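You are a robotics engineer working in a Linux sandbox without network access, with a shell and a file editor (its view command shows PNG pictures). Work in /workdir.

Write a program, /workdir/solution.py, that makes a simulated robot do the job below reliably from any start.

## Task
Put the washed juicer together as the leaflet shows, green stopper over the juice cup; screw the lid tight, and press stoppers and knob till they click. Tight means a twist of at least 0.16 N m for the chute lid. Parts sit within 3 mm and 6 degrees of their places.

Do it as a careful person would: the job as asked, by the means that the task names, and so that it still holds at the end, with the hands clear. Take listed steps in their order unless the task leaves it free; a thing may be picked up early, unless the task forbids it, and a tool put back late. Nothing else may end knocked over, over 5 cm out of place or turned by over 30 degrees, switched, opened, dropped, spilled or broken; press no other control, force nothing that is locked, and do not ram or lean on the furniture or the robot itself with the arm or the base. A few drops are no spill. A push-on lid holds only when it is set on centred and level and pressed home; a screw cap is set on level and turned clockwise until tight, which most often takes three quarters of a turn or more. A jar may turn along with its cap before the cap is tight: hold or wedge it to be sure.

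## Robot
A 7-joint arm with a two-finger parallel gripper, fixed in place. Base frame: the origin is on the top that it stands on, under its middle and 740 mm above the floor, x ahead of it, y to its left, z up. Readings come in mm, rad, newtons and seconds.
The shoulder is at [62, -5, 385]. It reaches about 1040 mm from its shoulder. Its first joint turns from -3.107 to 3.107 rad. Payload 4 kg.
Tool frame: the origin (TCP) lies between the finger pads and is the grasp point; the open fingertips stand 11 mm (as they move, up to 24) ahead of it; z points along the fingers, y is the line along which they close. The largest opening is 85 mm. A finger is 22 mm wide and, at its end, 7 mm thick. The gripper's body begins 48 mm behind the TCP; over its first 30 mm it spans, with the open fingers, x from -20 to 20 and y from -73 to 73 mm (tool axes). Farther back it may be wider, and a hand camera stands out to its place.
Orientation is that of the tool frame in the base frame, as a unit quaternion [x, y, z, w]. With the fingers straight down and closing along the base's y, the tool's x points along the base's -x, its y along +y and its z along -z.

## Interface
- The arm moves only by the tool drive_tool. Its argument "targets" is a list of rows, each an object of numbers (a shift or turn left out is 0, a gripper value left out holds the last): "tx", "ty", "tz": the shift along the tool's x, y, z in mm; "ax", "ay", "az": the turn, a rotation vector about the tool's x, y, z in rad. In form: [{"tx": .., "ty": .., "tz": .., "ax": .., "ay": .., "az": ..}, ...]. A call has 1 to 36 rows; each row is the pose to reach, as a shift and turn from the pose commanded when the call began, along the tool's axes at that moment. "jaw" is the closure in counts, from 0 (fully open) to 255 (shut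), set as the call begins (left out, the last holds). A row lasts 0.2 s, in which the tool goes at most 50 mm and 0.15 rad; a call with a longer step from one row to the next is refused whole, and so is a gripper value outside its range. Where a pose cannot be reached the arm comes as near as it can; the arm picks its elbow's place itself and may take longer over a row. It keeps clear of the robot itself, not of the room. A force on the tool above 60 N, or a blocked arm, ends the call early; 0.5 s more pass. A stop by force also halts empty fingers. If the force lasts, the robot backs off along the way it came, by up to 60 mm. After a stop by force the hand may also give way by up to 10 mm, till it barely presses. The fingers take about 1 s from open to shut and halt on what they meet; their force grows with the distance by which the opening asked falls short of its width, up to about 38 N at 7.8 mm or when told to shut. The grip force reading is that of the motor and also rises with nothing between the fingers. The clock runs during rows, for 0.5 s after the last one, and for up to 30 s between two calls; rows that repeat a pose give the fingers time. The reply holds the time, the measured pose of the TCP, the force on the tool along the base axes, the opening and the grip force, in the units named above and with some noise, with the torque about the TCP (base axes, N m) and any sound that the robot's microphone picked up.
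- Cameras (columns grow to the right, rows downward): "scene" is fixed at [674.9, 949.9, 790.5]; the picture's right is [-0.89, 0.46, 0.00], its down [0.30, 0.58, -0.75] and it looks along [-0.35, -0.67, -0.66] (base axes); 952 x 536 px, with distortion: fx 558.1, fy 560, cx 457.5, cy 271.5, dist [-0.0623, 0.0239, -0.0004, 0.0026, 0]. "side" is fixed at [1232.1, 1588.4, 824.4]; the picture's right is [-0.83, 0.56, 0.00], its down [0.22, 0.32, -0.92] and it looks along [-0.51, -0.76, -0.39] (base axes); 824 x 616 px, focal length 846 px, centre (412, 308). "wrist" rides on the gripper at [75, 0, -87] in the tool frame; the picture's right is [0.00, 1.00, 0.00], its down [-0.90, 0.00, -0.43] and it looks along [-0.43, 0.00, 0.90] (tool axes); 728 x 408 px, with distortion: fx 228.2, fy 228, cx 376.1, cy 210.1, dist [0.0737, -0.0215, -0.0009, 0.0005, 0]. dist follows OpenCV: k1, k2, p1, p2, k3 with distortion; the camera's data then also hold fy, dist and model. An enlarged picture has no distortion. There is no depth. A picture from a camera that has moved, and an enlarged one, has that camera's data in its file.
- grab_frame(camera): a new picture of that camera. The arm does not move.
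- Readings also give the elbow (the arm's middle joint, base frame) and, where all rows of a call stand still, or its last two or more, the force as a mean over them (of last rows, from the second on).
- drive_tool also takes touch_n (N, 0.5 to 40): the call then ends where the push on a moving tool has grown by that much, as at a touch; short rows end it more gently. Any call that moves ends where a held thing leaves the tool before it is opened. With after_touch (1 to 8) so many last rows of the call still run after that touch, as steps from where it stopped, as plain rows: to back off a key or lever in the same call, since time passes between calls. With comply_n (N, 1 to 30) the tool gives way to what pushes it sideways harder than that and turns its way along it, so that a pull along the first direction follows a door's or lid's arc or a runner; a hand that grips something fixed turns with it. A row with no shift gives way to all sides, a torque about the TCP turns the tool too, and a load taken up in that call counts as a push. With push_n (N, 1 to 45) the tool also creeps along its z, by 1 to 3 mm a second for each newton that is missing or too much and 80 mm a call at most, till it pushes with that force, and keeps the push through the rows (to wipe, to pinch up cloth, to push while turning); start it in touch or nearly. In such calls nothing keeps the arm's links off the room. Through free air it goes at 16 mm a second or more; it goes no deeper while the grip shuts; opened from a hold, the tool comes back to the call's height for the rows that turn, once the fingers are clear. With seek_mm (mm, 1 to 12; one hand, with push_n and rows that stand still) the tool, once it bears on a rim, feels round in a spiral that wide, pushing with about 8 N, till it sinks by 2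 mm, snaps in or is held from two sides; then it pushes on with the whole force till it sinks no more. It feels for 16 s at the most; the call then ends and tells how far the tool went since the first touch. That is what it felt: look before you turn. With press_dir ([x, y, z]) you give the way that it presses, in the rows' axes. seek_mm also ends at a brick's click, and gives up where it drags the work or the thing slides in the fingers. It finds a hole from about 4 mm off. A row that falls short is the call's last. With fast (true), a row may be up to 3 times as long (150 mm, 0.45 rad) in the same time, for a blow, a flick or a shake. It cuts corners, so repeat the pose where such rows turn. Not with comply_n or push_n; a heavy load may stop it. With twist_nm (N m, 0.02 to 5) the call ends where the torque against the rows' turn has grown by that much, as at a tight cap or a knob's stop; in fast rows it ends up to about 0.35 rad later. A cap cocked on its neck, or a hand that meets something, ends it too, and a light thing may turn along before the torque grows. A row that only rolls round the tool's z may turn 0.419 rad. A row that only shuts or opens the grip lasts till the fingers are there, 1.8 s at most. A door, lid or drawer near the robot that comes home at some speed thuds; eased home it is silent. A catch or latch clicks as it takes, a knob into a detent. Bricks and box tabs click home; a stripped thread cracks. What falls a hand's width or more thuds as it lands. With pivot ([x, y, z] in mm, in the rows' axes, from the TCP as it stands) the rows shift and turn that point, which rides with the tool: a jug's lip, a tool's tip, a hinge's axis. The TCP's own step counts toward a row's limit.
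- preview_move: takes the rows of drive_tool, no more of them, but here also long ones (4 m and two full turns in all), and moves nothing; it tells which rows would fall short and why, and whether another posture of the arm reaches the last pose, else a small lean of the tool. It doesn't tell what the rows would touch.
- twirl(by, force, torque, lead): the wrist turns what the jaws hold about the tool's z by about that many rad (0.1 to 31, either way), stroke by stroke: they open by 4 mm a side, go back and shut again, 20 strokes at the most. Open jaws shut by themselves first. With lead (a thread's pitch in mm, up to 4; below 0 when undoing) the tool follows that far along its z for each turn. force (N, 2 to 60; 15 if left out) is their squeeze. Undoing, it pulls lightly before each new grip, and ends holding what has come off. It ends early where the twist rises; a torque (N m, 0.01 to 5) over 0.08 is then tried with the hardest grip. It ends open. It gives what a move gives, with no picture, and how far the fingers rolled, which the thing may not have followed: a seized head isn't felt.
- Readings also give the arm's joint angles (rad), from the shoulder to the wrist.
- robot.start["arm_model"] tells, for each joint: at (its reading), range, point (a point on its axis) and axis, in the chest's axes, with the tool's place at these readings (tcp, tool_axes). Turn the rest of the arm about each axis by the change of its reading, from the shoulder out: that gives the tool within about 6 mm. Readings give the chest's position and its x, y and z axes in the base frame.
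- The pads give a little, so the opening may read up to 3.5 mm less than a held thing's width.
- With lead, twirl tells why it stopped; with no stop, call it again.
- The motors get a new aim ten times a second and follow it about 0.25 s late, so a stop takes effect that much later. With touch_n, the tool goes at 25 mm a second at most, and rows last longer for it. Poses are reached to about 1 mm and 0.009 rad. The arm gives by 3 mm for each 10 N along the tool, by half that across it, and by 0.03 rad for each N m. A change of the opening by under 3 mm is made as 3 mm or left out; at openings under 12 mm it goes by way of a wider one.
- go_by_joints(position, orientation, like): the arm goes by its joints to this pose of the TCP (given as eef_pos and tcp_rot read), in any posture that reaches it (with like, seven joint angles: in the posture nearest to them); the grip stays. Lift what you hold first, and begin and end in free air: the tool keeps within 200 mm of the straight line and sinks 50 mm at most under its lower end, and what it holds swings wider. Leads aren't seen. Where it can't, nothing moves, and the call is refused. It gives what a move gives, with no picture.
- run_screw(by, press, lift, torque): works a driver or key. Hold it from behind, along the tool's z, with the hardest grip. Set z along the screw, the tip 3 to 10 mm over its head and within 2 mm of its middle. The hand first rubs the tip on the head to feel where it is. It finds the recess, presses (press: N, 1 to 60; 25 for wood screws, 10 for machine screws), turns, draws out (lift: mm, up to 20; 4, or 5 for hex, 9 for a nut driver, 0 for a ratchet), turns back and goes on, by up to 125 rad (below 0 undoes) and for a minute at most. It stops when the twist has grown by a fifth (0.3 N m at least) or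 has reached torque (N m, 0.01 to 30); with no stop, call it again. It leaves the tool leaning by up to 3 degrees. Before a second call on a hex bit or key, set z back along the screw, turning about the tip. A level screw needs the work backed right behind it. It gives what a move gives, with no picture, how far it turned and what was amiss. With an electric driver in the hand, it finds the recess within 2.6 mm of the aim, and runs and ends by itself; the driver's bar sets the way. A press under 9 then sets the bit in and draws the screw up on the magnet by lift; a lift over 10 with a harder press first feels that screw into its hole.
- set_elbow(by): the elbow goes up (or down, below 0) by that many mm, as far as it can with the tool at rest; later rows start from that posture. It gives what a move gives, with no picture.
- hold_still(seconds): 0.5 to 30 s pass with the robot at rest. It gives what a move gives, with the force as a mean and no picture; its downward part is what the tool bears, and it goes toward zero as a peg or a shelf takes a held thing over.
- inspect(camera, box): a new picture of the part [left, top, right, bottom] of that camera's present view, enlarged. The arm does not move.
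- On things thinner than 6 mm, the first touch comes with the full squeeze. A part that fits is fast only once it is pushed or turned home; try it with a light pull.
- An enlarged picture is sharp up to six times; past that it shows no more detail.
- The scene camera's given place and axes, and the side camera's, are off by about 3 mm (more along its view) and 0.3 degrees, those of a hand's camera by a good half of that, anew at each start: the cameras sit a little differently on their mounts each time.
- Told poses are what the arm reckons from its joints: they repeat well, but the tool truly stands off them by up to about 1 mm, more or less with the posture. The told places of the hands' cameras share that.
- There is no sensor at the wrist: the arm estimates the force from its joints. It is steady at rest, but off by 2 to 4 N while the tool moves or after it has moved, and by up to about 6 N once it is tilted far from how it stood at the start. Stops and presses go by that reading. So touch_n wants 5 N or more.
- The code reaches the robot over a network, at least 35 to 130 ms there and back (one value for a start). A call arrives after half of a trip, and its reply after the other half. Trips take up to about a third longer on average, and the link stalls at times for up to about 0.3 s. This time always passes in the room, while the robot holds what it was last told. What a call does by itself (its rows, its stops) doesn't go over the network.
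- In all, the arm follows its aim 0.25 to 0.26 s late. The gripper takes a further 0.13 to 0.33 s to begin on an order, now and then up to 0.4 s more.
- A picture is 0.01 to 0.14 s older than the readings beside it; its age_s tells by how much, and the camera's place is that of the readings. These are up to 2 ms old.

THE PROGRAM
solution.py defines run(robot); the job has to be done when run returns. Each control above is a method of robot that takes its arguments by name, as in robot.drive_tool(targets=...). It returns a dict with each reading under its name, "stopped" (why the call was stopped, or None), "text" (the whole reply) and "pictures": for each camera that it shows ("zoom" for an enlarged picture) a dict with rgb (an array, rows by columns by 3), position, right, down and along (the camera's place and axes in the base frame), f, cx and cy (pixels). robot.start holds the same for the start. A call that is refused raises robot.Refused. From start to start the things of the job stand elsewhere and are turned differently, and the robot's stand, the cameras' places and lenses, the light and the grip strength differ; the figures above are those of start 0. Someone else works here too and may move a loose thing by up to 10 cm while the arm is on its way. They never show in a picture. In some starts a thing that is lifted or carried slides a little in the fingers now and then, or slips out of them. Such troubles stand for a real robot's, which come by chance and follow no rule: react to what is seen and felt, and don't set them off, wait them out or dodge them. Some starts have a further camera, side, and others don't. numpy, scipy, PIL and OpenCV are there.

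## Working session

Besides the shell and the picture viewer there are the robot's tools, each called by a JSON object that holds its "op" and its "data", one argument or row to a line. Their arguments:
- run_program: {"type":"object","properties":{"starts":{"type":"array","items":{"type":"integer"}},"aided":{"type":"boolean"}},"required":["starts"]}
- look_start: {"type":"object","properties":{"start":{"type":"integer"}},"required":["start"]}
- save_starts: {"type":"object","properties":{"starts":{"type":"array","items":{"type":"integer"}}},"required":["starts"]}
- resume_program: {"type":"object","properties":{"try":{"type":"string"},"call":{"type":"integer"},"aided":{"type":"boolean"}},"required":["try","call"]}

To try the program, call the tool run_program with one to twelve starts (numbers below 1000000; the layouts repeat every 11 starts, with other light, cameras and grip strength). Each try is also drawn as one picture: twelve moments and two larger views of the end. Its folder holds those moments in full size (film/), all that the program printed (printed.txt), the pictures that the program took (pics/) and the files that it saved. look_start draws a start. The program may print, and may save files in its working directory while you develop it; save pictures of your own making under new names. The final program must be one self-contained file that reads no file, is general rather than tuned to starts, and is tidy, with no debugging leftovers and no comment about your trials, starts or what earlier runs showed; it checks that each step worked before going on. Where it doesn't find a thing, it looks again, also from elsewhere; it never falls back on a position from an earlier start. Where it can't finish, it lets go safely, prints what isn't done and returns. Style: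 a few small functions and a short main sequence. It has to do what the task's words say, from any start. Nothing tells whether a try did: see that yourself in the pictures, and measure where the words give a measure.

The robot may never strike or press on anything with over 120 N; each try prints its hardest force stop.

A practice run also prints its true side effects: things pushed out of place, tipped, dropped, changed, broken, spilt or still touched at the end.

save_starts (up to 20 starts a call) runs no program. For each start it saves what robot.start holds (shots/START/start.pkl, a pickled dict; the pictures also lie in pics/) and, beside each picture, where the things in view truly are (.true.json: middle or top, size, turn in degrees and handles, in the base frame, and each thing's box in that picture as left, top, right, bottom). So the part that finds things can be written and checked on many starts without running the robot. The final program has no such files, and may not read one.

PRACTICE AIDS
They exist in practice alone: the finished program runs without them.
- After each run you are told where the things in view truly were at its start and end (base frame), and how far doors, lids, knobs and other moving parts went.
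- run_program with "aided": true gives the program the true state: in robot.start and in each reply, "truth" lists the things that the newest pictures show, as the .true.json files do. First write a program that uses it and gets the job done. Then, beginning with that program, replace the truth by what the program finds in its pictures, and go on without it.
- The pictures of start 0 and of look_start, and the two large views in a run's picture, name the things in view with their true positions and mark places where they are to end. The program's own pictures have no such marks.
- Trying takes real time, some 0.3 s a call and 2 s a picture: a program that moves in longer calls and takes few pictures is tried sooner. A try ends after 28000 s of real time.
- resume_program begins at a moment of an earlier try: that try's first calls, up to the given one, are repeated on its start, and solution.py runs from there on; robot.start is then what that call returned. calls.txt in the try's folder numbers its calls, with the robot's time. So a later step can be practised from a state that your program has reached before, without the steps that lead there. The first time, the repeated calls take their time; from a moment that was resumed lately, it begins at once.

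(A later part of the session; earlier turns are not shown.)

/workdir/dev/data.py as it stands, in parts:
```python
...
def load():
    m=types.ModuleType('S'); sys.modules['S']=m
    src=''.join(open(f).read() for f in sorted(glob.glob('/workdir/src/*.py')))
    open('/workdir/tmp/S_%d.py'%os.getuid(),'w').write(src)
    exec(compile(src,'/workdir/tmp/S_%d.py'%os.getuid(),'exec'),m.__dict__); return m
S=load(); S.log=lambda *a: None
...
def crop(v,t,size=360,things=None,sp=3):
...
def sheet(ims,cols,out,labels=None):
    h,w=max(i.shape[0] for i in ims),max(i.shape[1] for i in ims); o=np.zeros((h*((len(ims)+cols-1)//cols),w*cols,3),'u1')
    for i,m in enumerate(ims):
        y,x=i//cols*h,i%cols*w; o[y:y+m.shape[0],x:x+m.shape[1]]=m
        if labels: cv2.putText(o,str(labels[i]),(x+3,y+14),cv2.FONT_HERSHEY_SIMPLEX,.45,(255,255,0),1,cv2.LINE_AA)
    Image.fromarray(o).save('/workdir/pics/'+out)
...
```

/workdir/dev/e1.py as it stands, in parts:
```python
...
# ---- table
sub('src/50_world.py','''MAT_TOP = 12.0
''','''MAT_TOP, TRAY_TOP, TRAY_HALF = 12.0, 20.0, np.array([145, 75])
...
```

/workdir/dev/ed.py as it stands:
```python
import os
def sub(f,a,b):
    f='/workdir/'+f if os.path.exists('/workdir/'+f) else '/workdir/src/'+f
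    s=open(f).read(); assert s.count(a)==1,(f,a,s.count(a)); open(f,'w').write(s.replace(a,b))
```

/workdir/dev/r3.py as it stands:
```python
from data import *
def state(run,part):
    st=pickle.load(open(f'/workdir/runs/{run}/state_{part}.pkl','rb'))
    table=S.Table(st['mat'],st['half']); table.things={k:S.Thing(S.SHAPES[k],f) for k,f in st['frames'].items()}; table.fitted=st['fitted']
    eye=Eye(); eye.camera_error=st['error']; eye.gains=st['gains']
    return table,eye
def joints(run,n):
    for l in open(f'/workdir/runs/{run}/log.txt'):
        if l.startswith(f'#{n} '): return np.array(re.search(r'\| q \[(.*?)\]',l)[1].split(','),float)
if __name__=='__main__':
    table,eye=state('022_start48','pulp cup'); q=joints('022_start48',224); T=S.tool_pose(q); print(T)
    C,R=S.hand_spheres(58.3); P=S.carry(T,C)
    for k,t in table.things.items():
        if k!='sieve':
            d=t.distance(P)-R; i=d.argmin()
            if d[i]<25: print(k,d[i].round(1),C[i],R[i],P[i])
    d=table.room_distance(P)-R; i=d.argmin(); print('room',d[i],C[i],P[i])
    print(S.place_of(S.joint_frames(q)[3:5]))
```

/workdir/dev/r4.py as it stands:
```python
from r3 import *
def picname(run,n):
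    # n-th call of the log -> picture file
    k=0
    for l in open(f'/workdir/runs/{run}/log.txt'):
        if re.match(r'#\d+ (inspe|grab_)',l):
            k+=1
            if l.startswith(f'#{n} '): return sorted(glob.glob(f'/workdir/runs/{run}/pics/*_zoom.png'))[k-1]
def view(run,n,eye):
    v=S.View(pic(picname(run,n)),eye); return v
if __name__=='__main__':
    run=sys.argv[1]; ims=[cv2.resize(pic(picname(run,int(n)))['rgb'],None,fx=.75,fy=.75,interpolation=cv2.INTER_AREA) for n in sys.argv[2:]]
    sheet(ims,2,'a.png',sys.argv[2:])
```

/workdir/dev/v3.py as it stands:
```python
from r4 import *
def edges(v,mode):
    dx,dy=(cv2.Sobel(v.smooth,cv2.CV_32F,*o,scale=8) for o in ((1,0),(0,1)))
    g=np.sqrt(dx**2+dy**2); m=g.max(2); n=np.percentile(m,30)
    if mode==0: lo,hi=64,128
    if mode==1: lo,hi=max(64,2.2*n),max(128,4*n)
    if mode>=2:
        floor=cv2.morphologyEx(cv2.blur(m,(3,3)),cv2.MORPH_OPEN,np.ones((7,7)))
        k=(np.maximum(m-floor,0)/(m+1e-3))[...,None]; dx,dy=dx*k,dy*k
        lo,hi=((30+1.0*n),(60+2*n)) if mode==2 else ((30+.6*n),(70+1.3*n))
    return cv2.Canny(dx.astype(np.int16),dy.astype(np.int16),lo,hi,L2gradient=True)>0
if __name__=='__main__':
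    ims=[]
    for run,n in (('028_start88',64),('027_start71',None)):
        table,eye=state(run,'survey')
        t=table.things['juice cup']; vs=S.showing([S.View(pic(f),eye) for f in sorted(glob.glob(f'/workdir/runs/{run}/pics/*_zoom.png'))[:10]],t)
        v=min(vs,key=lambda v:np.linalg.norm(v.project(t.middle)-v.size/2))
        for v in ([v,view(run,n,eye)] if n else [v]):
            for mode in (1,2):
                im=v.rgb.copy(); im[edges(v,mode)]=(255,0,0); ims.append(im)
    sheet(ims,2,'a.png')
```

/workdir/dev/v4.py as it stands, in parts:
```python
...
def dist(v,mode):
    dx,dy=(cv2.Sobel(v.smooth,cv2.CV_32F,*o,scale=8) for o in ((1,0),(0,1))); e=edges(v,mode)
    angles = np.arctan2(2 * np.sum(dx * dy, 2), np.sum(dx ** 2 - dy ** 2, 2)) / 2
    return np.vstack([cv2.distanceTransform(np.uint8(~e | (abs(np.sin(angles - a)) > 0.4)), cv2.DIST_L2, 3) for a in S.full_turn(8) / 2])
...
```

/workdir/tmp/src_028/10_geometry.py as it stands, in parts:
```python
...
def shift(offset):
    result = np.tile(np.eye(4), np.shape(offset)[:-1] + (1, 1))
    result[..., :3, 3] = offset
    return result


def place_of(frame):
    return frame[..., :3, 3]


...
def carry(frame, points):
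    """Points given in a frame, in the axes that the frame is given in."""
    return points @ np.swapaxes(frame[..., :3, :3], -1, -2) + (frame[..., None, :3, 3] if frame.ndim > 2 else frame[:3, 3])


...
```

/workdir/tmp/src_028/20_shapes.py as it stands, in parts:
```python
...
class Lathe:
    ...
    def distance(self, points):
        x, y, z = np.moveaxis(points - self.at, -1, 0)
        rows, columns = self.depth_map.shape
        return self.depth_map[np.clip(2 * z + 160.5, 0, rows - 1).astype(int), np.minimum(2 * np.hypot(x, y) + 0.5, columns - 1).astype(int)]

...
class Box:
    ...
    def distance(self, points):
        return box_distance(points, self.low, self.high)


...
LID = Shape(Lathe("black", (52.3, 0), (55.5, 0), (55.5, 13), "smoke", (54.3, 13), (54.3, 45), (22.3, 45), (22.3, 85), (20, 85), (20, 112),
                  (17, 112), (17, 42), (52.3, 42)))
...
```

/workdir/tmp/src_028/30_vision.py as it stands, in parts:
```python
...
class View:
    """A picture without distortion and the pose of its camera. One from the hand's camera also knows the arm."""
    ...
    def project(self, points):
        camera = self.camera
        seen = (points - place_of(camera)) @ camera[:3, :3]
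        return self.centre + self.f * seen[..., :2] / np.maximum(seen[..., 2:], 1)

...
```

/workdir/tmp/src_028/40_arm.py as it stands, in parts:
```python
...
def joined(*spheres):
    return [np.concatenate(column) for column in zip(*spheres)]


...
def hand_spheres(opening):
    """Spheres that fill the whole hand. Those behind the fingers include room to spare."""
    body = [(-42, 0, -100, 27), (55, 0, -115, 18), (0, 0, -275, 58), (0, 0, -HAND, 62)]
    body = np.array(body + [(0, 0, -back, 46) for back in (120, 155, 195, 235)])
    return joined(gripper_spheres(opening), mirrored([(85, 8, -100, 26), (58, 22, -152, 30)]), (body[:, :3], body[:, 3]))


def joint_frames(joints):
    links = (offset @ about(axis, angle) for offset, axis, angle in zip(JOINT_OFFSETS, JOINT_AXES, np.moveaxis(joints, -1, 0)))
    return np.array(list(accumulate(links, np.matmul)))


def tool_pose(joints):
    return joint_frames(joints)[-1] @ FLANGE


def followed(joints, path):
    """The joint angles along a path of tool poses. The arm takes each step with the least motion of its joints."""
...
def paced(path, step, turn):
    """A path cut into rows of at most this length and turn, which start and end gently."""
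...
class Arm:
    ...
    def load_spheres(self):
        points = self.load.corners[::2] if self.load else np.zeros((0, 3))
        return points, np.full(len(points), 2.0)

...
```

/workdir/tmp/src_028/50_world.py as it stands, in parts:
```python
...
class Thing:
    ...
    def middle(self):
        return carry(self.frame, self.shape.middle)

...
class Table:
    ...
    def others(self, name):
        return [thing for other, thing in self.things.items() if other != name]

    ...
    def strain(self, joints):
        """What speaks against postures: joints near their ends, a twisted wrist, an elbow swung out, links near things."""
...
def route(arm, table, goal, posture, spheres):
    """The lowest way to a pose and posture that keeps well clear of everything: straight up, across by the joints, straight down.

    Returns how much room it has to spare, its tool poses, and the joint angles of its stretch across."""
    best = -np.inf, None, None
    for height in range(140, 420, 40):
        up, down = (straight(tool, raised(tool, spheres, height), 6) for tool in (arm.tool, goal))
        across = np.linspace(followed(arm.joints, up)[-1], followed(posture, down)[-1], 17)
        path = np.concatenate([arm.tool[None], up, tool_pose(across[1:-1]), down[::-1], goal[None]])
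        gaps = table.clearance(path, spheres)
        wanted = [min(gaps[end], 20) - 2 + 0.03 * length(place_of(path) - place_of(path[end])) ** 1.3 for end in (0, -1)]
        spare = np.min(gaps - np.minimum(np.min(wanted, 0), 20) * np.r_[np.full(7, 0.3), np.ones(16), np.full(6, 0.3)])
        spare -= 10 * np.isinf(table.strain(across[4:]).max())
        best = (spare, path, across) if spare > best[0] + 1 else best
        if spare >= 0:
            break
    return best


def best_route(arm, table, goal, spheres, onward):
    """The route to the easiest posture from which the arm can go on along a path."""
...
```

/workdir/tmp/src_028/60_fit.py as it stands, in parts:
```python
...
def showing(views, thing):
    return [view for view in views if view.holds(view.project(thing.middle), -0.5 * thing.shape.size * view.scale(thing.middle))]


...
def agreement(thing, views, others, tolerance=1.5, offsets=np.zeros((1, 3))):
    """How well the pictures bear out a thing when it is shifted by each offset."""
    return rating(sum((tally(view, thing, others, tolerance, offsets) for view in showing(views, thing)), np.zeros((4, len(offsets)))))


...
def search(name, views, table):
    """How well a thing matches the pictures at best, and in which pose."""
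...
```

View /workdir/pics/a.png

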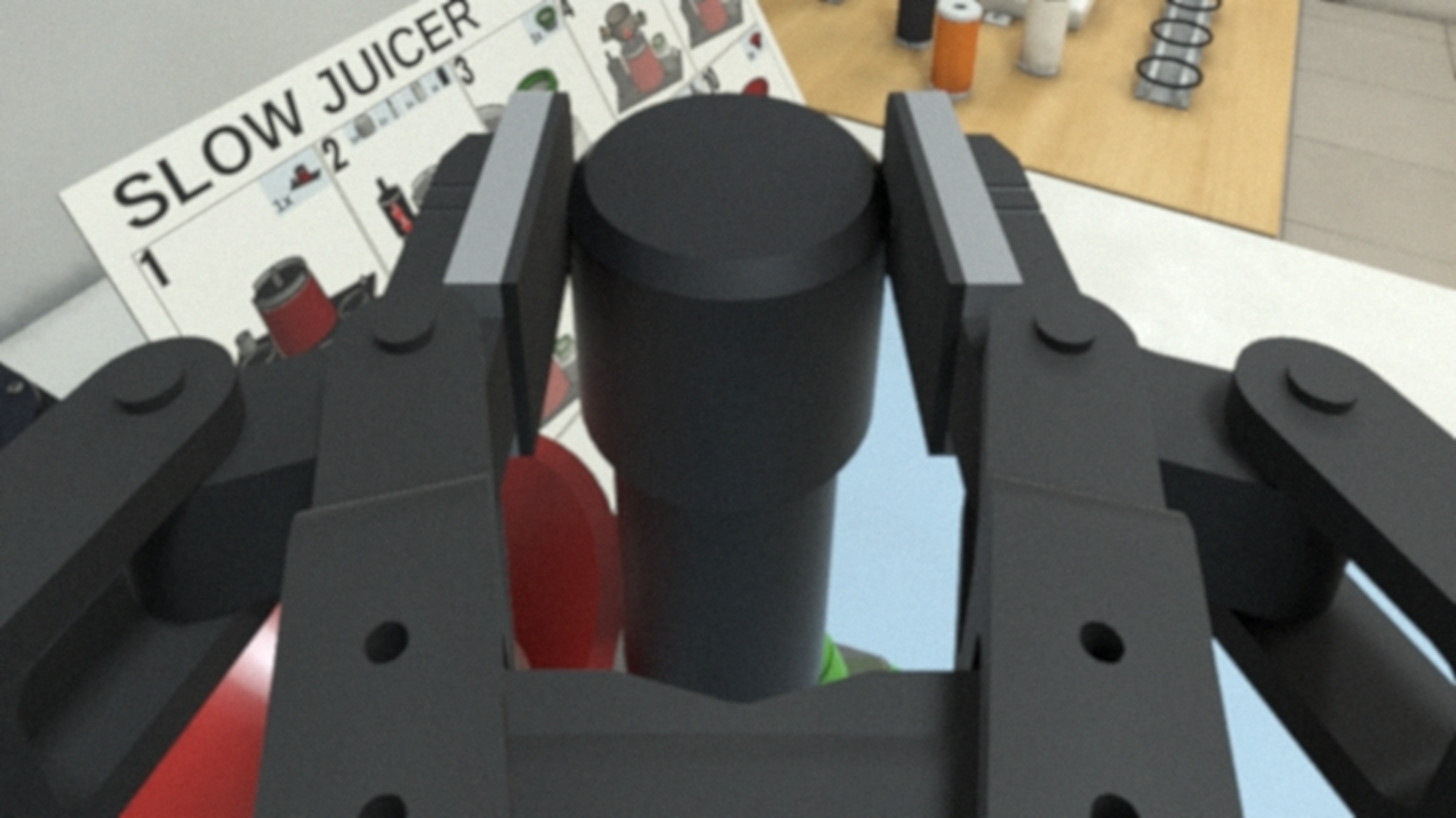

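```bash
cd /workdir/dev; export OMP_NUM_THREADS=1; cat kin.py | head -70; cat > v6.py <<'E'
from r4 import *
run='028_start93'; table,eye=state(run,'hopper')
d=pickle.load(open(f'/workdir/runs/{run}/load_15.pkl','rb'))
class A(S.Arm):
    def __init__(s): pass
arm=A(); arm.joints=joints(run,519); arm.tool=S.tool_pose(arm.joints); arm.opening=40; arm.load=S.Thing(S.PUSHER,d['load']); table.things.pop('pusher')
goal=view(run,521,eye).tool; seated=S.shift(-S.Z*82)@goal
spheres=S.joined(S.hand_spheres(40),arm.load_spheres())
onward=S.paced(np.array([goal,goal,seated,seated@S.shift(-S.Z*60)]),35,.12)
path,across=S.best_route(arm,table,goal,spheres,onward)
P=S.paced(np.concatenate([path,onward]),35,.12); Q=S.followed(arm.joints,P); st=table.strain(Q)
h=table.things['hopper']
for p,q,s in zip(P,Q,st):
    e,w=S.place_of(S.joint_frames(q)[3:5])
    up=np.linspace(S.SHOULDER,e,20); fo=np.linspace(e,w,20)
    print(S.place_of(p).round(),q.round(2),round(s,2),'elbow',e.round(),'upper',h.distance(up).min().round(),'fore',h.distance(fo).min().round(),'hand',(h.distance(S.carry(p,spheres[0]))-spheres[1]).min().round())
print(joints(run,520),across[-1])
E
python3 v6.py; cat ../tmp/v4.txt
```

```text
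# kinematic stand-in: whole job without vision
from data import *
import time,traceback
from multiprocessing import Pool
from scipy.spatial.transform import Rotation as R
LOW,HIGH=np.array([[-3.1,-2.2,-3.1,-2.55,-3.1,-2.07,-3.1],[3.1,2.2,3.1,2.55,3.1,2.07,3.1]])
class Fake:
    class Refused(Exception): pass
    def __init__(s,n):
        st=pickle.load(open(f'/workdir/shots/{n}/start.pkl','rb')); s.q=np.array(st['joint angles']); s.T=S.tool_pose(s.q); s.w=85.; s.t=0; s.notes=[]; s.start=s.reply(); s.byj=0; s.elb=0; s.arm=None; s.table=None; s.watch=None
    def reply(s,text='',stopped=None):
        return {'tcp_rot':R.from_matrix(s.T[:3,:3]).as_quat(),'eef_pos':s.T[:3,3],'joint angles':s.q,'elbow':S.joint_frames(s.q)[3][:3,3],'grip_width':s.w,'force':[0,0,0],'gripper_force':20*(s.w<84),'torque':[0,0,0],'text':text,'stopped':stopped}
    def path(s,targets):
        P=s.T@S.pose([[r['ax'],r['ay'],r['az']] for r in targets],[[r['tx'],r['ty'],r['tz']] for r in targets]); D=S.paced(np.concatenate([s.T[None],P]),20,.07)
        return D,S.followed(s.q,D)
    def preview_move(s,targets):
        D,Q=s.path(targets); return {'text':'ok' if ((Q>LOW)&(Q<HIGH)).all() else 'fall short'}
    def check(s,Q,free):
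        if not ((Q>LOW)&(Q<HIGH)).all(): s.notes.append(f'LIMIT {s.watch} {Q[0]} {Q[-1]} '+'>'.join(f.name for f in traceback.extract_stack()[-8:-3]))
        F=S.joint_frames(Q); el=F[3][:,2,3].min()
        if el<340: s.notes.append(f'ELBOW {s.watch} {el:.0f}')
        if free:
            g=s.table.clearance(F[-1]@S.FLANGE,S.joined(S.hand_spheres(s.w),s.arm.load_spheres()))
            if g.min()<min(g[0],g[-1],4)-2: s.notes.append(f'GAP {s.watch} {g[0]:.0f} {g.min():.0f} {g[-1]:.0f}')
    def drive_tool(s,targets,jaw=None,**k):
        D,Q=s.path(targets); s.check(Q,'fast' in k); s.q=Q[-1]; s.T=D[-1]; s.t+=.2*len(targets)+.65
        if S.length(S.place_of(S.tool_pose(s.q))-S.place_of(s.T))>3: s.notes.append(f'UNREACHED {s.watch} {s.q}')
        if jaw is not None: s.w=85*(1-jaw/255)
        return s.reply()
    def go_by_joints(s,position,orientation,like):
        s.check(np.linspace(s.q,like,10),True); s.t+=1+np.abs(like-s.q).max()/.35; s.q=np.array(like); s.T=S.tool_pose(s.q); s.byj+=1; return s.reply()
    def set_elbow(s,by):
        s.elb+=1; s.t+=2
        for i in range(150):
            F=S.joint_frames(s.q); ax=np.einsum('nij,nj->ni',F[:,:3,:3],S.JOINT_AXES); J=np.c_[np.cross(ax,s.T[:3,3]-S.place_of(F))/1000,ax]; nv=np.linalg.svd(J.T)[2][-1]
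            h=lambda q:S.joint_frames(q)[3][2,3]; q=max((S.followed(s.q+d*nv,s.T[None])[0] for d in(.04,-.04)),key=h)
            if h(q)<h(s.q)+.05 or not((q>LOW)&(q<HIGH)).all(): break
            s.q=q
        return s.reply()
    def twirl(s,**k): return s.reply(stopped='torque asked for')
def one(n):
    cv2.setNumThreads(1); t0=time.process_time()
    table=found(n)
    if n==0: table.things['knob']=S.Thing(S.KNOB,S.pose((0,np.pi/2,0),(542,-45,12.8)))
    r=Fake(n); arm=S.Arm(r); r.arm=arm; r.table=table; arm.picture=lambda *a,**k:None
    for k,t in table.things.items():
        if 'stopper' in k and abs(t.frame[2,2])<.4:
            a=S.unit(S.axis_of(t.frame)*[1,1,0]); table.things[k]=S.Thing(t.shape,S.pose(np.cross(S.Z,a)*np.pi/2,np.r_[t.middle[:2],21])@S.shift(-t.shape.middle))
    L=[]; S.log=lambda *a: L.append(f'{r.watch}:'+' '.join(str(x) for x in a)) if a[0]=='route' or a[0]=='plan' and a[2]>2 and a[3]>18 else 0
    S.print=lambda *a: L.append('!!'+str(a[0]))
    S.study=lambda arm,table,name: S.close_views(arm,table,name); S.lower=lambda arm,part,seated: arm.glide(seated,step=4)
    def seating(table,name,views):
        g=S.goal_of(table,name); return -3.8 if S.length(S.place_of(g)-S.place_of(table.things[name].frame))<5 else None
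    S.seating=seating; S.aim=lambda *a: np.eye(4); S.check_surroundings=lambda *a:0; S.last_look=lambda arm,table,name,v: table.things[name]; S.refine=lambda t,*a,**k:t; S.has_slid=lambda *a:False; S.check_load=lambda *a:0; S.keep=lambda *a,**k:0; S.dump=lambda v:0
    sj=arm.set_jaw
    def set_jaw(w):
        sj(w); p=S.PARTS.get(r.watch)
        for g in p.grips if p else ():
            if w==g.width-g.squeeze: arm.opening=r.w=g.width
    arm.set_jaw=set_jaw
    def pd(arm,table,name,*a,pd=pd0): pd(arm,table,name,*a); arm.clicks=1
    S.press_down=pd
    try:
        things=table.things; table.things={}; S.survey(arm,table,S.whole_length(table,10)); table.things=things
        for k in S.PARTS: S.fit_part(arm,table,k)
    except S.Trouble as t: L.append(f'STOP {t}')
    return f'== {n} t {r.t:.0f} byj {r.byj} elbow {r.elb} cpu {time.process_time()-t0:.0f}\n  '+'\n  '.join(x[:220] for x in (L+r.notes)[:14])
pd0=S.press_down
if __name__=='__main__':
    with Pool(2) as p:
[458. 689. 104.] [ 1.18  1.35 -0.13  0.57  0.67  1.04  0.13] 0.2 elbow [215. 380. 478.] upper 113.0 fore 111.0 hand 34.0
[458. 689. 138.] [ 1.18  1.3  -0.14  0.57  0.66  1.08  0.16] 0.2 elbow [214. 375. 497.] upper 113.0 fore 113.0 hand 34.0
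[458. 689. 173.] [ 1.18  1.26 -0.15  0.55  0.66  1.13  0.19] 0.2 elbow [213. 371. 514.] upper 113.0 fore 113.0 hand 34.0
[485. 685. 183.] [ 1.15  1.24 -0.14  0.58  0.67  1.08  0.19] 0.2 elbow [223. 363. 522.] upper 113.0 fore 113.0 hand 34.0
[519. 680. 188.] [ 1.11  1.23 -0.12  0.61  0.68  1.    0.17] 0.2 elbow [236. 356. 525.] upper 113.0 fore 113.0 hand 34.0
[553. 674. 192.] [ 1.07  1.22 -0.11  0.63  0.7   0.93  0.16] 0.2 elbow [249. 348. 528.] upper 113.0 fore 113.0 hand 34.0
[586. 666. 198.] [ 1.03  1.21 -0.09  0.67  0.72  0.84  0.15] 0.2 elbow [262. 338. 534.] upper 113.0 fore 113.0 hand 34.0
[619. 658. 204.] [ 0.99  1.2  -0.08  0.69  0.74  0.76  0.14] 0.19 elbow [275. 329. 536.] upper 113.0 fore 113.0 hand 34.0
[650. 646. 211.] [ 0.94  1.19 -0.06  0.74  0.76  0.66  0.13] 0.19 elbow [289. 316. 543.] upper 113.0 fore 113.0 hand 34.0
[682. 634. 218.] [ 0.9   1.18 -0.05  0.77  0.77  0.56  0.12] 0.19 elbow [303. 304. 546.] upper 113.0 fore 113.0 hand 34.0
[712. 618. 226.] [ 0.84  1.16 -0.04  0.82  0.79  0.44  0.12] 0.19 elbow [317. 288. 553.] upper 108.0 fore 113.0 hand 34.0
[740. 600. 234.] [ 0.78  1.15 -0.04  0.87  0.81  0.31  0.13] 0.19 elbow [334. 269. 558.] upper 96.0 fore 110.0 hand 34.0
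[766. 578. 242.] [ 0.69  1.13 -0.07  0.92  0.83  0.18  0.16] 0.21 elbow [353. 243. 565.] upper 84.0 fore 94.0 hand 35.0
[784. 550. 251.] [ 0.56  1.11 -0.17  1.    0.87  0.05  0.24] 0.31 elbow [379. 201. 572.] upper 80.0 fore 81.0 hand 36.0
[792. 518. 259.] [ 0.35  1.11 -0.43  1.07  0.98 -0.02  0.35] 0.54 elbow [415. 130. 571.] upper 80.0 fore 82.0 hand 37.0
[785. 485. 265.] [ 0.08  1.2  -0.86  1.15  1.19  0.06  0.5 ] 0.93 elbow [451.  32. 537.] upper 109.0 fore 113.0 hand 37.0
[769. 455. 270.] [-0.12  1.36 -1.26  1.22  1.25  0.24  0.75] 1.21 elbow [469. -49. 473.] upper 113.0 fore 113.0 hand 38.0
[747. 429. 274.] [-0.23  1.47 -1.46  1.27  1.17  0.37  0.98] 1.28 elbow [468. -95. 429.] upper 113.0 fore 113.0 hand 39.0
[724. 404. 279.] [-0.31  1.54 -1.58  1.32  1.09  0.48  1.13] 1.31 elbow [ 460. -129.  397.] upper 113.0 fore 113.0 hand 40.0
[698. 381. 284.] [-0.38  1.59 -1.66  1.36  1.02  0.57  1.21] 1.33 elbow [ 451. -156.  376.] upper 113.0 fore 113.0 hand 41.0
[672. 359. 289.] [-0.44  1.63 -1.72  1.4   0.95  0.66  1.27] 1.33 elbow [ 440. -179.  359.] upper 102.0 fore 102.0 hand 42.0
[645. 339. 295.] [-0.49  1.66 -1.76  1.44  0.89  0.74  1.3 ] 1.33 elbow [ 429. -199.  346.] upper 94.0 fore 94.0 hand 43.0
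[618. 318. 302.] [-0.55  1.69 -1.79  1.48  0.84  0.82  1.32] 1.33 elbow [ 417. -217.  335.] upper 89.0 fore 89.0 hand 45.0
[591. 298. 309.] [-0.59  1.71 -1.82  1.51  0.78  0.89  1.33] 1.33 elbow [ 406. -233.  326.] upper 85.0 fore 85.0 hand 48.0
[563. 279. 317.] [-0.64  1.73 -1.84  1.54  0.73  0.96  1.33] 1.33 elbow [ 393. -248.  318.] upper 83.0 fore 83.0 hand 50.0
[536. 259. 326.] [-0.68  1.75 -1.86  1.57  0.67  1.02  1.32] 1.33 elbow [ 381. -262.  311.] upper 81.0 fore 81.0 hand 51.0
[509. 240. 336.] [-0.73  1.76 -1.88  1.6   0.62  1.09  1.31] 1.32 elbow [ 369. -275.  305.] upper 80.0 fore 80.0 hand 51.0
[482. 221. 346.] [-0.77  1.78 -1.89  1.63  0.56  1.14  1.29] 1.32 elbow [ 356. -287.  299.] upper 80.0 fore 80.0 hand 51.0
[456. 201. 357.] [-0.81  1.79 -1.9   1.66  0.5   1.2   1.27] 1.31 elbow [ 343. -298.  294.] upper 80.0 fore 80.0 hand 51.0
[429. 182. 368.] [-0.85  1.8  -1.91  1.69  0.45  1.25  1.25] 1.31 elbow [ 330. -308.  289.] upper 80.0 fore 80.0 hand 34.0
[404. 163. 380.] [-0.89  1.81 -1.92  1.72  0.39  1.3   1.22] 1.31 elbow [ 317. -318.  285.] upper 80.0 fore 80.0 hand -1.0
[378. 143. 393.] [-0.93  1.82 -1.93  1.75  0.32  1.34  1.18] 1.31 elbow [ 303. -327.  281.] upper 80.0 fore 80.0 hand 7.0
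[362. 131. 387.] [-0.96  1.85 -1.92  1.77  0.3   1.37  1.18] 1.35 elbow [ 292. -332.  270.] upper 80.0 fore 80.0 hand 18.0
[362. 131. 353.] [-0.97  1.91 -1.87  1.77  0.36  1.4   1.22] 1.56 elbow [ 283. -329.  246.] upper 80.0 fore 80.0 hand 2.0
[367. 123. 324.] [-0.99  1.95 -1.84  1.73  0.39  1.45  1.26] 1.81 elbow [ 275. -326.  229.] upper 80.0 fore 80.0 hand 1.0
[383.  93. 319.] [-1.    1.94 -1.85  1.64  0.38  1.55  1.29] 1.71 elbow [ 271. -330.  232.] upper 80.0 fore 80.0 hand -3.0
[391.  78. 319.] [-1.    1.93 -1.85  1.59  0.37  1.6   1.3 ] 1.62 elbow [ 271. -332.  235.] upper 80.0 fore 80.0 hand 2.0
[-0.93  1.82 -1.89  1.75  0.28  1.35  1.22] [-0.63  0.89 -0.52  1.77  2.43 -1.71 -0.65]
```

```bash
cd /workdir; cat > tmp/e.py <<'E'
from ed import sub
sub('50_world.py',"followed(posture, down)[-1], 17)","followed(posture, down)[-1], 49)")
sub('50_world.py',"np.r_[np.full(7, 0.3), np.ones(16), np.full(6, 0.3)]","np.r_[np.full(7, 0.3), np.ones(48), np.full(6, 0.3)]")
sub('50_world.py',"table.strain(across[4:])","table.strain(across[12::3])")
E
PYTHONPATH=dev python3 tmp/e.py; cd dev; export OMP_NUM_THREADS=1; python3 v6.py | tail -14; cat ../tmp/v4.txt; ps aux | grep v4.py | head -3
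```

```text
[550. 257. 379.] [-0.68  1.66 -1.91  1.56  0.65  1.01  1.32] 1.32 elbow [ 386. -264.  349.] upper 96.0 fore 96.0 hand 51.0
[520. 239. 383.] [-0.72  1.68 -1.93  1.59  0.6   1.07  1.3 ] 1.31 elbow [ 374. -276.  340.] upper 91.0 fore 91.0 hand 51.0
[491. 220. 389.] [-0.76  1.7  -1.94  1.62  0.54  1.13  1.28] 1.31 elbow [ 362. -288.  332.] upper 88.0 fore 88.0 hand 51.0
[463. 202. 397.] [-0.8   1.71 -1.95  1.65  0.48  1.18  1.25] 1.3 elbow [ 350. -299.  325.] upper 85.0 fore 85.0 hand 51.0
[435. 183. 406.] [-0.84  1.73 -1.96  1.68  0.42  1.23  1.22] 1.3 elbow [ 337. -309.  318.] upper 83.0 fore 83.0 hand 40.0
[407. 164. 415.] [-0.88  1.75 -1.97  1.71  0.35  1.28  1.19] 1.29 elbow [ 325. -319.  311.] upper 81.0 fore 81.0 hand 24.0
[380. 144. 426.] [-0.92  1.76 -1.98  1.74  0.29  1.32  1.15] 1.29 elbow [ 312. -328.  305.] upper 80.0 fore 80.0 hand 37.0
[362. 131. 423.] [-0.95  1.79 -1.97  1.77  0.26  1.36  1.13] 1.29 elbow [ 300. -333.  293.] upper 80.0 fore 80.0 hand 44.0
[362. 131. 389.] [-0.96  1.85 -1.93  1.77  0.31  1.37  1.17] 1.35 elbow [ 292. -331.  269.] upper 80.0 fore 80.0 hand 19.0
[362. 131. 354.] [-0.97  1.91 -1.88  1.77  0.36  1.4   1.21] 1.57 elbow [ 284. -328.  245.] upper 80.0 fore 80.0 hand 2.0
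[367. 123. 324.] [-0.99  1.95 -1.85  1.73  0.4   1.45  1.26] 1.83 elbow [ 275. -326.  227.] upper 80.0 fore 80.0 hand 2.0
[383.  94. 319.] [-1.    1.95 -1.85  1.64  0.38  1.55  1.29] 1.73 elbow [ 271. -330.  230.] upper 80.0 fore 80.0 hand -3.0
[391.  78. 319.] [-1.    1.94 -1.86  1.59  0.37  1.6   1.3 ] 1.64 elbow [ 271. -331.  234.] upper 80.0 fore 80.0 hand 2.0
[-0.93  1.82 -1.89  1.75  0.28  1.35  1.22] [-0.64  0.83 -0.54  1.76  2.39 -1.76 -0.7 ]
```

```bash
cd /workdir; for r in runs/028_start*; do echo "== $r"; grep -h "TROUBLE\|^route\|heard thud\|SOUND" $r/log.txt | cut -c1-120 | sort | uniq -c | head -12; done; sleep 420; cat tmp/v4.txt
```

```text
== runs/028_start88
      9 TROUBLE knob: I can't get the fingers round it
      3 TROUBLE knob: the fingers closed to 19.6 mm
== runs/028_start89
      1 TROUBLE green stopper: the fingers closed to 10.8 mm
      1 route -4.5
== runs/028_start90
== runs/028_start91
      1 #302 drive targets=20 fast=False t 571.4 | p [499.8, 460.2, 86.5] | F [-0.2, 1.0, -0.2] | T [0.05, 0.01, 0.0] | w 10.1 |
      1 #612 drive targets=20 fast=False t 1120.1 | p [391.9, 623.8, 368.6] | F [-1.4, 0.0, -1.6] | T [0.09, -0.24, 0.02] | w 32
      1 TROUBLE green stopper: it slipped out of the fingers
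      1 TROUBLE lid: it slipped out of the fingers
      1 TROUBLE pusher: it slipped out of the fingers
== runs/028_start92
      1 TROUBLE hopper: it slipped out of the fingers
== runs/028_start93
      2 TROUBLE pusher: it does not go in
      1 route -14.6
== runs/028_start94
      1 route -4.8
      1 route -5.6
== runs/028_start95
      1 TROUBLE hopper: it slipped out of the fingers
      1 TROUBLE strainer: it slipped out of the fingers
== runs/028_start96
      1 route -4.5
== runs/028_start97
      1 #94 drive targets=24 fast=False t 187.1 | p [524.9, 483.0, 248.4] | F [0.0, -0.3, 0.5] | T [0.08, 0.43, 0.06] | w 11.6 |
      1 TROUBLE brush: it slipped out of the fingers
== runs/028_start98
      1 route -4.8
```

```bash
cd /workdir; awk '/===== green/{f=1} f' runs/028_start89/log.txt | cut -c1-200 | head -34; sleep 400; cat tmp/v4.txt
```

```text
===== green stopper
#301 drive targets=11 fast=True t 573.0 | p [286.1, -418.4, 156.9] | F [0.1, -1.7, 1.7] | T [0.43, -0.22, -0.28] | w 85.1 | gf 0.0 | q [-0.958, 0.661, -0.131, 1.969, 0.934, 0.515, 0.838] | 
#302 inspe box=[318, 128, 439, 196]  TRUE [282.0, -451.0, 21.0] tilt 90 yaw 162.0
#303 drive targets=13 fast=True t 576.6 | p [269.2, -399.1, 197.1] | F [1.1, 1.3, 0.9] | T [0.04, 0.14, 0.02] | w 85.1 | gf 0.0 | q [-1.129, 0.508, 0.054, 2.0, -0.319, 0.464, -0.525] | 
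#304 drive targets=4 fast=True t 577.9 | p [267.9, -414.2, 155.9] | F [1.2, 0.1, 0.7] | T [0.25, 0.26, 0.02] | w 85.1 | gf 0.0 | q [-1.206, 0.609, 0.01, 2.039, -0.564, 0.307, -0.649] | 
#305 inspe box=[313, 125, 434, 193]  TRUE [282.0, -451.0, 21.0] tilt 90 yaw 162.0
#306 drive targets=5 fast=True t 580.0 | p [262.1, -473.3, 157.9] | F [1.0, 0.1, 1.3] | T [-0.1, -0.03, -0.19] | w 85.1 | gf 0.1 | q [-1.417, 0.922, -0.164, 1.323, -0.162, 1.14, -0.59] | 
#307 inspe box=[314, 127, 436, 195]  TRUE [282.0, -451.0, 21.0] tilt 90 yaw 162.0
study green stopper [0.74] [ 281.12 -451.87   20.82] [-0.31 -0.95 -0.01]
plan green stopper 8 14.1
#308 drive targets=3 fast=True jaw=159 t 593.0 | p [268.5, -493.1, 93.7] | F [1.7, 0.5, 1.3] | T [-0.09, -0.01, 0.0] | w 31.7 | gf 0.1 | q [-1.356, 1.138, -0.133, 1.072, -0.108, 1.279, -0.553] | 
#309 inspe box=[36, 0, 692, 367]  TRUE [282.0, -451.0, 21.0] tilt 90 yaw 162.0
doubtful [] []
#310 inspe box=[316, 180, 437, 248]  TRUE [282.0, -451.0, 21.0] tilt 90 yaw 162.0
before green stopper 0.65 0.65 [0. 0. 0.] [ 281.12 -451.87   21.14] [-0.31 -0.95 -0.01]
#311 drive targets=2 touch_n=10 t 594.6 | p [267.6, -492.9, 94.5] | F [1.1, -0.1, 1.5] | T [0.15, 0.05, 0.02] | w 31.7 | gf 0.0 | q [-1.358, 1.124, -0.133, 1.096, -0.108, 1.253, -0.55] | 
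#312 drive targets=4 touch_n=9 t 597.7 | p [274.9, -470.0, 38.8] | F [0.7, 0.5, 1.2] | T [0.0, -0.14, -0.06] | w 31.7 | gf 0.1 | q [-1.339, 1.182, -0.129, 1.18, -0.119, 1.11, -0.541] | 
#313 drive targets=2 touch_n=10 t 598.6 | p [275.0, -471.9, 38.8] | F [0.3, 1.7, 0.3] | T [-0.05, -0.09, -0.07] | w 31.7 | gf 0.0 | q [-1.339, 1.183, -0.127, 1.173, -0.119, 1.115, -0.541] | 
#314 drive targets=2 touch_n=10 t 599.6 | p [275.2, -470.5, 39.4] | F [0.8, 1.7, 0.7] | T [-0.2, -0.1, -0.28] | w 31.7 | gf 0.2 | q [-1.332, 1.182, -0.124, 1.176, -0.117, 1.115, -0.548] | 
#315 drive targets=1 jaw=224 t 600.8 | p [275.1, -470.7, 38.3] | F [1.2, 1.8, 0.7] | mF [1.14, 1.68, 0.82] | T [-0.17, 0.03, -0.23] | w 10.8 | gf 0.1 | q [-1.332, 1.183, -0.124, 1.176, -0.117, 1.115, 
TROUBLE green stopper: the fingers closed to 10.8 mm
#316 drive targets=4 t 602.1 | p [268.9, -492.5, 94.7] | F [2.5, 1.3, -1.0] | T [0.0, 0.1, -0.15] | w 10.8 | gf 0.1 | q [-1.356, 1.126, -0.141, 1.091, -0.094, 1.257, -0.567] | 
#317 drive targets=6 fast=True t 604.1 | p [277.9, -484.4, 154.6] | F [0.8, 1.0, 1.5] | T [-0.14, 0.19, -0.28] | w 10.8 | gf 0.0 | q [-1.293, 0.997, -0.026, 1.15, -0.213, 1.304, -0.977] | 
#318 inspe box=[313, 125, 435, 193]  TRUE [302.0, -403.0, 20.0] tilt 74 yaw 113.0
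#319 drive targets=6 fast=True t 606.3 | p [252.3, -452.2, 156.4] | F [1.2, 1.2, 0.6] | T [0.14, 0.07, -0.18] | w 10.8 | gf 0.1 | q [-1.403, 0.721, -0.016, 1.799, -0.6, 0.648, -1.257] | 
#320 inspe box=[315, 125, 436, 193]  TRUE [302.0, -403.0, 20.0] tilt 74 yaw 113.0
#321 drive targets=13 fast=True t 609.9 | p [241.5, -427.1, 159.8] | F [1.1, 0.2, 0.2] | T [0.25, -0.18, -0.11] | w 10.8 | gf 0.1 | q [-1.354, 0.644, -0.316, 1.946, 0.565, 0.473, 0.279] | 
#322 drive targets=5 fast=True t 611.4 | p [259.4, -425.6, 155.4] | F [-0.4, 0.2, 1.9] | T [0.07, -0.18, -0.16] | w 10.8 | gf 0.0 | q [-1.326, 0.654, -0.363, 2.002, 0.883, 0.419, 0.682] | 
#323 inspe box=[316, 129, 437, 197]  TRUE [302.0, -403.0, 20.0] tilt 74 yaw 113.0
#324 drive targets=13 fast=True t 624.0 | p [253.9, -422.7, 164.4] | F [-0.2, 0.9, -0.1] | T [-0.14, -0.09, -0.11] | w 10.8 | gf 0.1 | q [-1.48, 0.731, -0.169, 1.745, -0.34, 0.763, -0.684] | 
#325 drive targets=2 fast=True t 625.0 | p [258.1, -427.3, 161.1] | F [-0.8, 1.7, 0.4] | T [-0.17, -0.28, -0.39] | w 10.8 | gf 0.0 | q [-1.482, 0.75, -0.162, 1.728, -0.377, 0.771, -0.726] | 
#326 inspe box=[314, 128, 435, 196]  TRUE [302.0, -403.0, 20.0] tilt 74 yaw 113.0
#327 drive targets=13 fast=True t 628.7 | p [311.8, -413.8, 161.1] | F [-0.7, -0.6, 0.9] | T [-0.01, -0.34, -0.24] | w 10.8 | gf 0.1 | q [-1.141, 0.867, -0.483, 1.534, 0.688, 1.114, 0.812] | 
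#328 drive targets=3 fast=True t 629.8 | p [324.6, -420.9, 161.6] | F [0.1, -1.0, 3.4] | T [0.18, -0.54, -0.25] | w 10.8 | gf 0.0 | q [-1.082, 0.894, -0.497, 1.517, 0.796, 1.159, 1.014] | 
```

```bash
cd /workdir; for i in $(seq 56); do pgrep -f v4.py >/dev/null || break; sleep 10; done; cat tmp/v4.txt
```

```text
(no output)
```

```bash
cd /workdir; ps aux | grep v4.py | head -3; for i in $(seq 50); do pgrep -f "python3.* v4.py" >/dev/null || break; sleep 10; done; cat tmp/v4.txt
```

```text
base            0.64 0.68 | 0.61 0.66 | 0.62 0.66
hopper          0.68 0.78 | 0.64 0.76 | 0.64 0.76
lid             0.65 0.72 | 0.60 0.66 | 0.61 0.68
drum            0.69 0.74 | 0.60 0.66 | 0.63 0.68
strainer        0.64 0.71 | 0.60 0.68 | 0.62 0.68
pulp cup        0.61 0.72 | 0.57 0.69 | 0.57 0.70
pusher          0.43 0.60 | 0.19 0.57 | 0.19 0.57
auger           0.57 0.60 | 0.55 0.59 | 0.55 0.60
wiper           0.60 0.65 | 0.57 0.62 | 0.57 0.63
sieve           0.64 0.71 | 0.62 0.69 | 0.63 0.70
brush           0.46 0.51 | 0.44 0.50 | 0.45 0.50
seal            0.51 0.59 | 0.49 0.57 | 0.50 0.57
green stopper   0.48 0.59 | 0.46 0.54 | 0.48 0.55
yellow stopper  0.54 0.59 | 0.53 0.58 | 0.53 0.58
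juice cup       0.49 0.72 | 0.41 0.54 | 0.43 0.59
stand           0.60 0.65 | 0.60 0.65 | 0.60 0.65
other stand     0.59 0.63 | 0.58 0.62 | 0.58 0.63
knob            0.44 0.54 | 0.39 0.48 | 0.41 0.50
027_start60 knob 0.62 0.40 | 0.59 0.36 | 0.61 0.36
027_start63 knob 0.51 0.37 | 0.50 0.36 | 0.50 0.36
027_start66 knob 0.44 0.38 | 0.43 0.30 | 0.43 0.30
027_start67 knob 0.55 0.38 | 0.53 0.31 | 0.53 0.28
027_start71 knob 0.56 0.36 | 0.45 0.29 | 0.50 0.31
027_start74 knob 0.48 0.49 | 0.39 0.31 | 0.41 0.33
027_start75 knob 0.57 0.43 | 0.52 0.31 | 0.53 0.31
027_start76 knob 0.53 0.38 | 0.45 0.29 | 0.47 0.29
027_start80 knob 0.54 0.32 | 0.52 0.32 | 0.52 0.32
027_start81 knob 0.50 0.37 | 0.46 0.30 | 0.48 0.30
028_start88 knob 0.47 0.43 | 0.46 0.32 | 0.46 0.32
028_start89 knob 0.58 0.42 | 0.48 0.28 | 0.52 0.28
028_start90 knob 0.56 0.39 | 0.50 0.30 | 0.50 0.30
028_start91 knob 0.63 0.43 | 0.46 0.30 | 0.55 0.33
028_start92 knob 0.47 0.46 | 0.46 0.32 | 0.47 0.32
028_start93 knob 0.54 0.40 | 0.49 0.32 | 0.52 0.34
028_start94 knob 0.58 0.35 | 0.55 0.34 | 0.55 0.32
028_start95 knob 0.58 0.50 | 0.55 0.30 | 0.55 0.27
028_start96 knob 0.50 0.39 | 0.47 0.37 | 0.49 0.37
028_start97 knob 0.62 0.37 | 0.58 0.30 | 0.59 0.30
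028_start98 knob 0.53 0.39 | 0.47 0.39 | 0.47 0.39
027_start60 juice cup 0.64 0.37 | 0.48 0.39 | 0.49 0.39
027_start63 juice cup 0.77 0.30 | 0.66 0.24 | 0.71 0.24
027_start66 juice cup 0.77 0.30 | 0.59 0.21 | 0.61 0.21
027_start67 juice cup 0.80 0.29 | 0.64 0.24 | 0.67 0.24
027_start71 juice cup 0.66 0.39 | 0.50 0.30 | 0.54 0.30
027_start74 juice cup 0.74 0.36 | 0.50 0.27 | 0.54 0.27
027_start75 juice cup 0.66 0.32 | 0.54 0.25 | 0.57 0.26
027_start76 juice cup 0.58 0.40 | 0.50 0.28 | 0.53 0.28
027_start80 juice cup 0.76 0.38 | 0.65 0.41 | 0.68 0.41
027_start81 juice cup 0.72 0.31 | 0.57 0.26 | 0.59 0.30
028_start88 juice cup 0.77 0.35 | 0.57 0.20 | 0.60 0.20
028_start89 juice cup 0.78 0.31 | 0.50 0.25 | 0.55 0.27
028_start90 juice cup 0.63 0.25 | 0.53 0.24 | 0.55 0.19
028_start91 juice cup 0.77 0.28 | 0.64 0.37 | 0.66 0.37
028_start92 juice cup 0.71 0.31 | 0.56 0.28 | 0.59 0.26
028_start93 juice cup 0.58 0.39 | 0.41 0.34 | 0.44 0.39
028_start94 juice cup 0.49 0.38 | 0.42 0.39 | 0.43 0.39
028_start95 juice cup 0.77 0.29 | 0.53 0.36 | 0.59 0.37
028_start96 juice cup 0.76 0.26 | 0.63 0.22 | 0.68 0.25
028_start97 juice cup 0.55 0.28 | 0.43 0.25 | 0.46 0.25
028_start98 juice cup 0.68 0.37 | 0.59 0.38 | 0.60 0.38
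```

```bash
cd /workdir/dev; cat > v7.py <<'E'
from v4 import *
runs,R=pickle.load(open('/workdir/tmp/v4.pkl','rb'))
print([(run,round(r[0,'pusher'][0],2),round(r[3,'pusher'][0],2)) for run,r in zip(runs,R) if r[3,'pusher'][0]<.5])
worst=min(zip(runs,R),key=lambda x:x[1][3,'pusher'][0])[0]
def one(c):
    run,n,false=c; cv2.setNumThreads(1); table,eye=state(run,'survey')
    vs=[S.View(pic(f),eye) for f in sorted(glob.glob(f'/workdir/runs/{run}/pics/*_zoom.png'))[:10]]
    for v in vs: v.__dict__['edge_distances']=dist(v,3)
    t=table.things[n]
    if false: table.things['x']=table.things.pop(n); sc,t=S.search(n,vs,table)
    else: sc=S.agreement(t,vs,table.others(n))[0]
    sh=sorted(S.showing(vs,t),key=lambda v:np.linalg.norm(v.project(t.middle)-v.size/2))[:2]
    big=S.Thing(S.LID,S.shift(t.middle-S.LID.middle))
    return [(crop(v,big,300,[t]),f'{run[4:]} {n} {sc:.2f} {t.middle.round()}') for v in sh]
with Pool(2) as p: O=sum(p.map(one,[(worst,'pusher',0),('028_start94','juice cup',0),('028_start93','juice cup',0),('028_start98','knob',1),('028_start96','knob',1),('027_start60','knob',1),('027_start80','juice cup',1),('028_start94','juice cup',1),('028_start93','juice cup',1),('027_start74','knob',0)],1),[])
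sheet([o[0] for o in O],4,'a.png',[o[1] for o in O])
E
export OMP_NUM_THREADS=1 OPENBLAS_NUM_THREADS=1; time timeout 570 python3 v7.py
```

```text
[('027_start71', np.float64(0.43), np.float64(0.19)), ('027_start74', np.float64(0.55), np.float64(0.47))]
real	2m33.050s
user	4m4.243s
sys	0m2.851s
```

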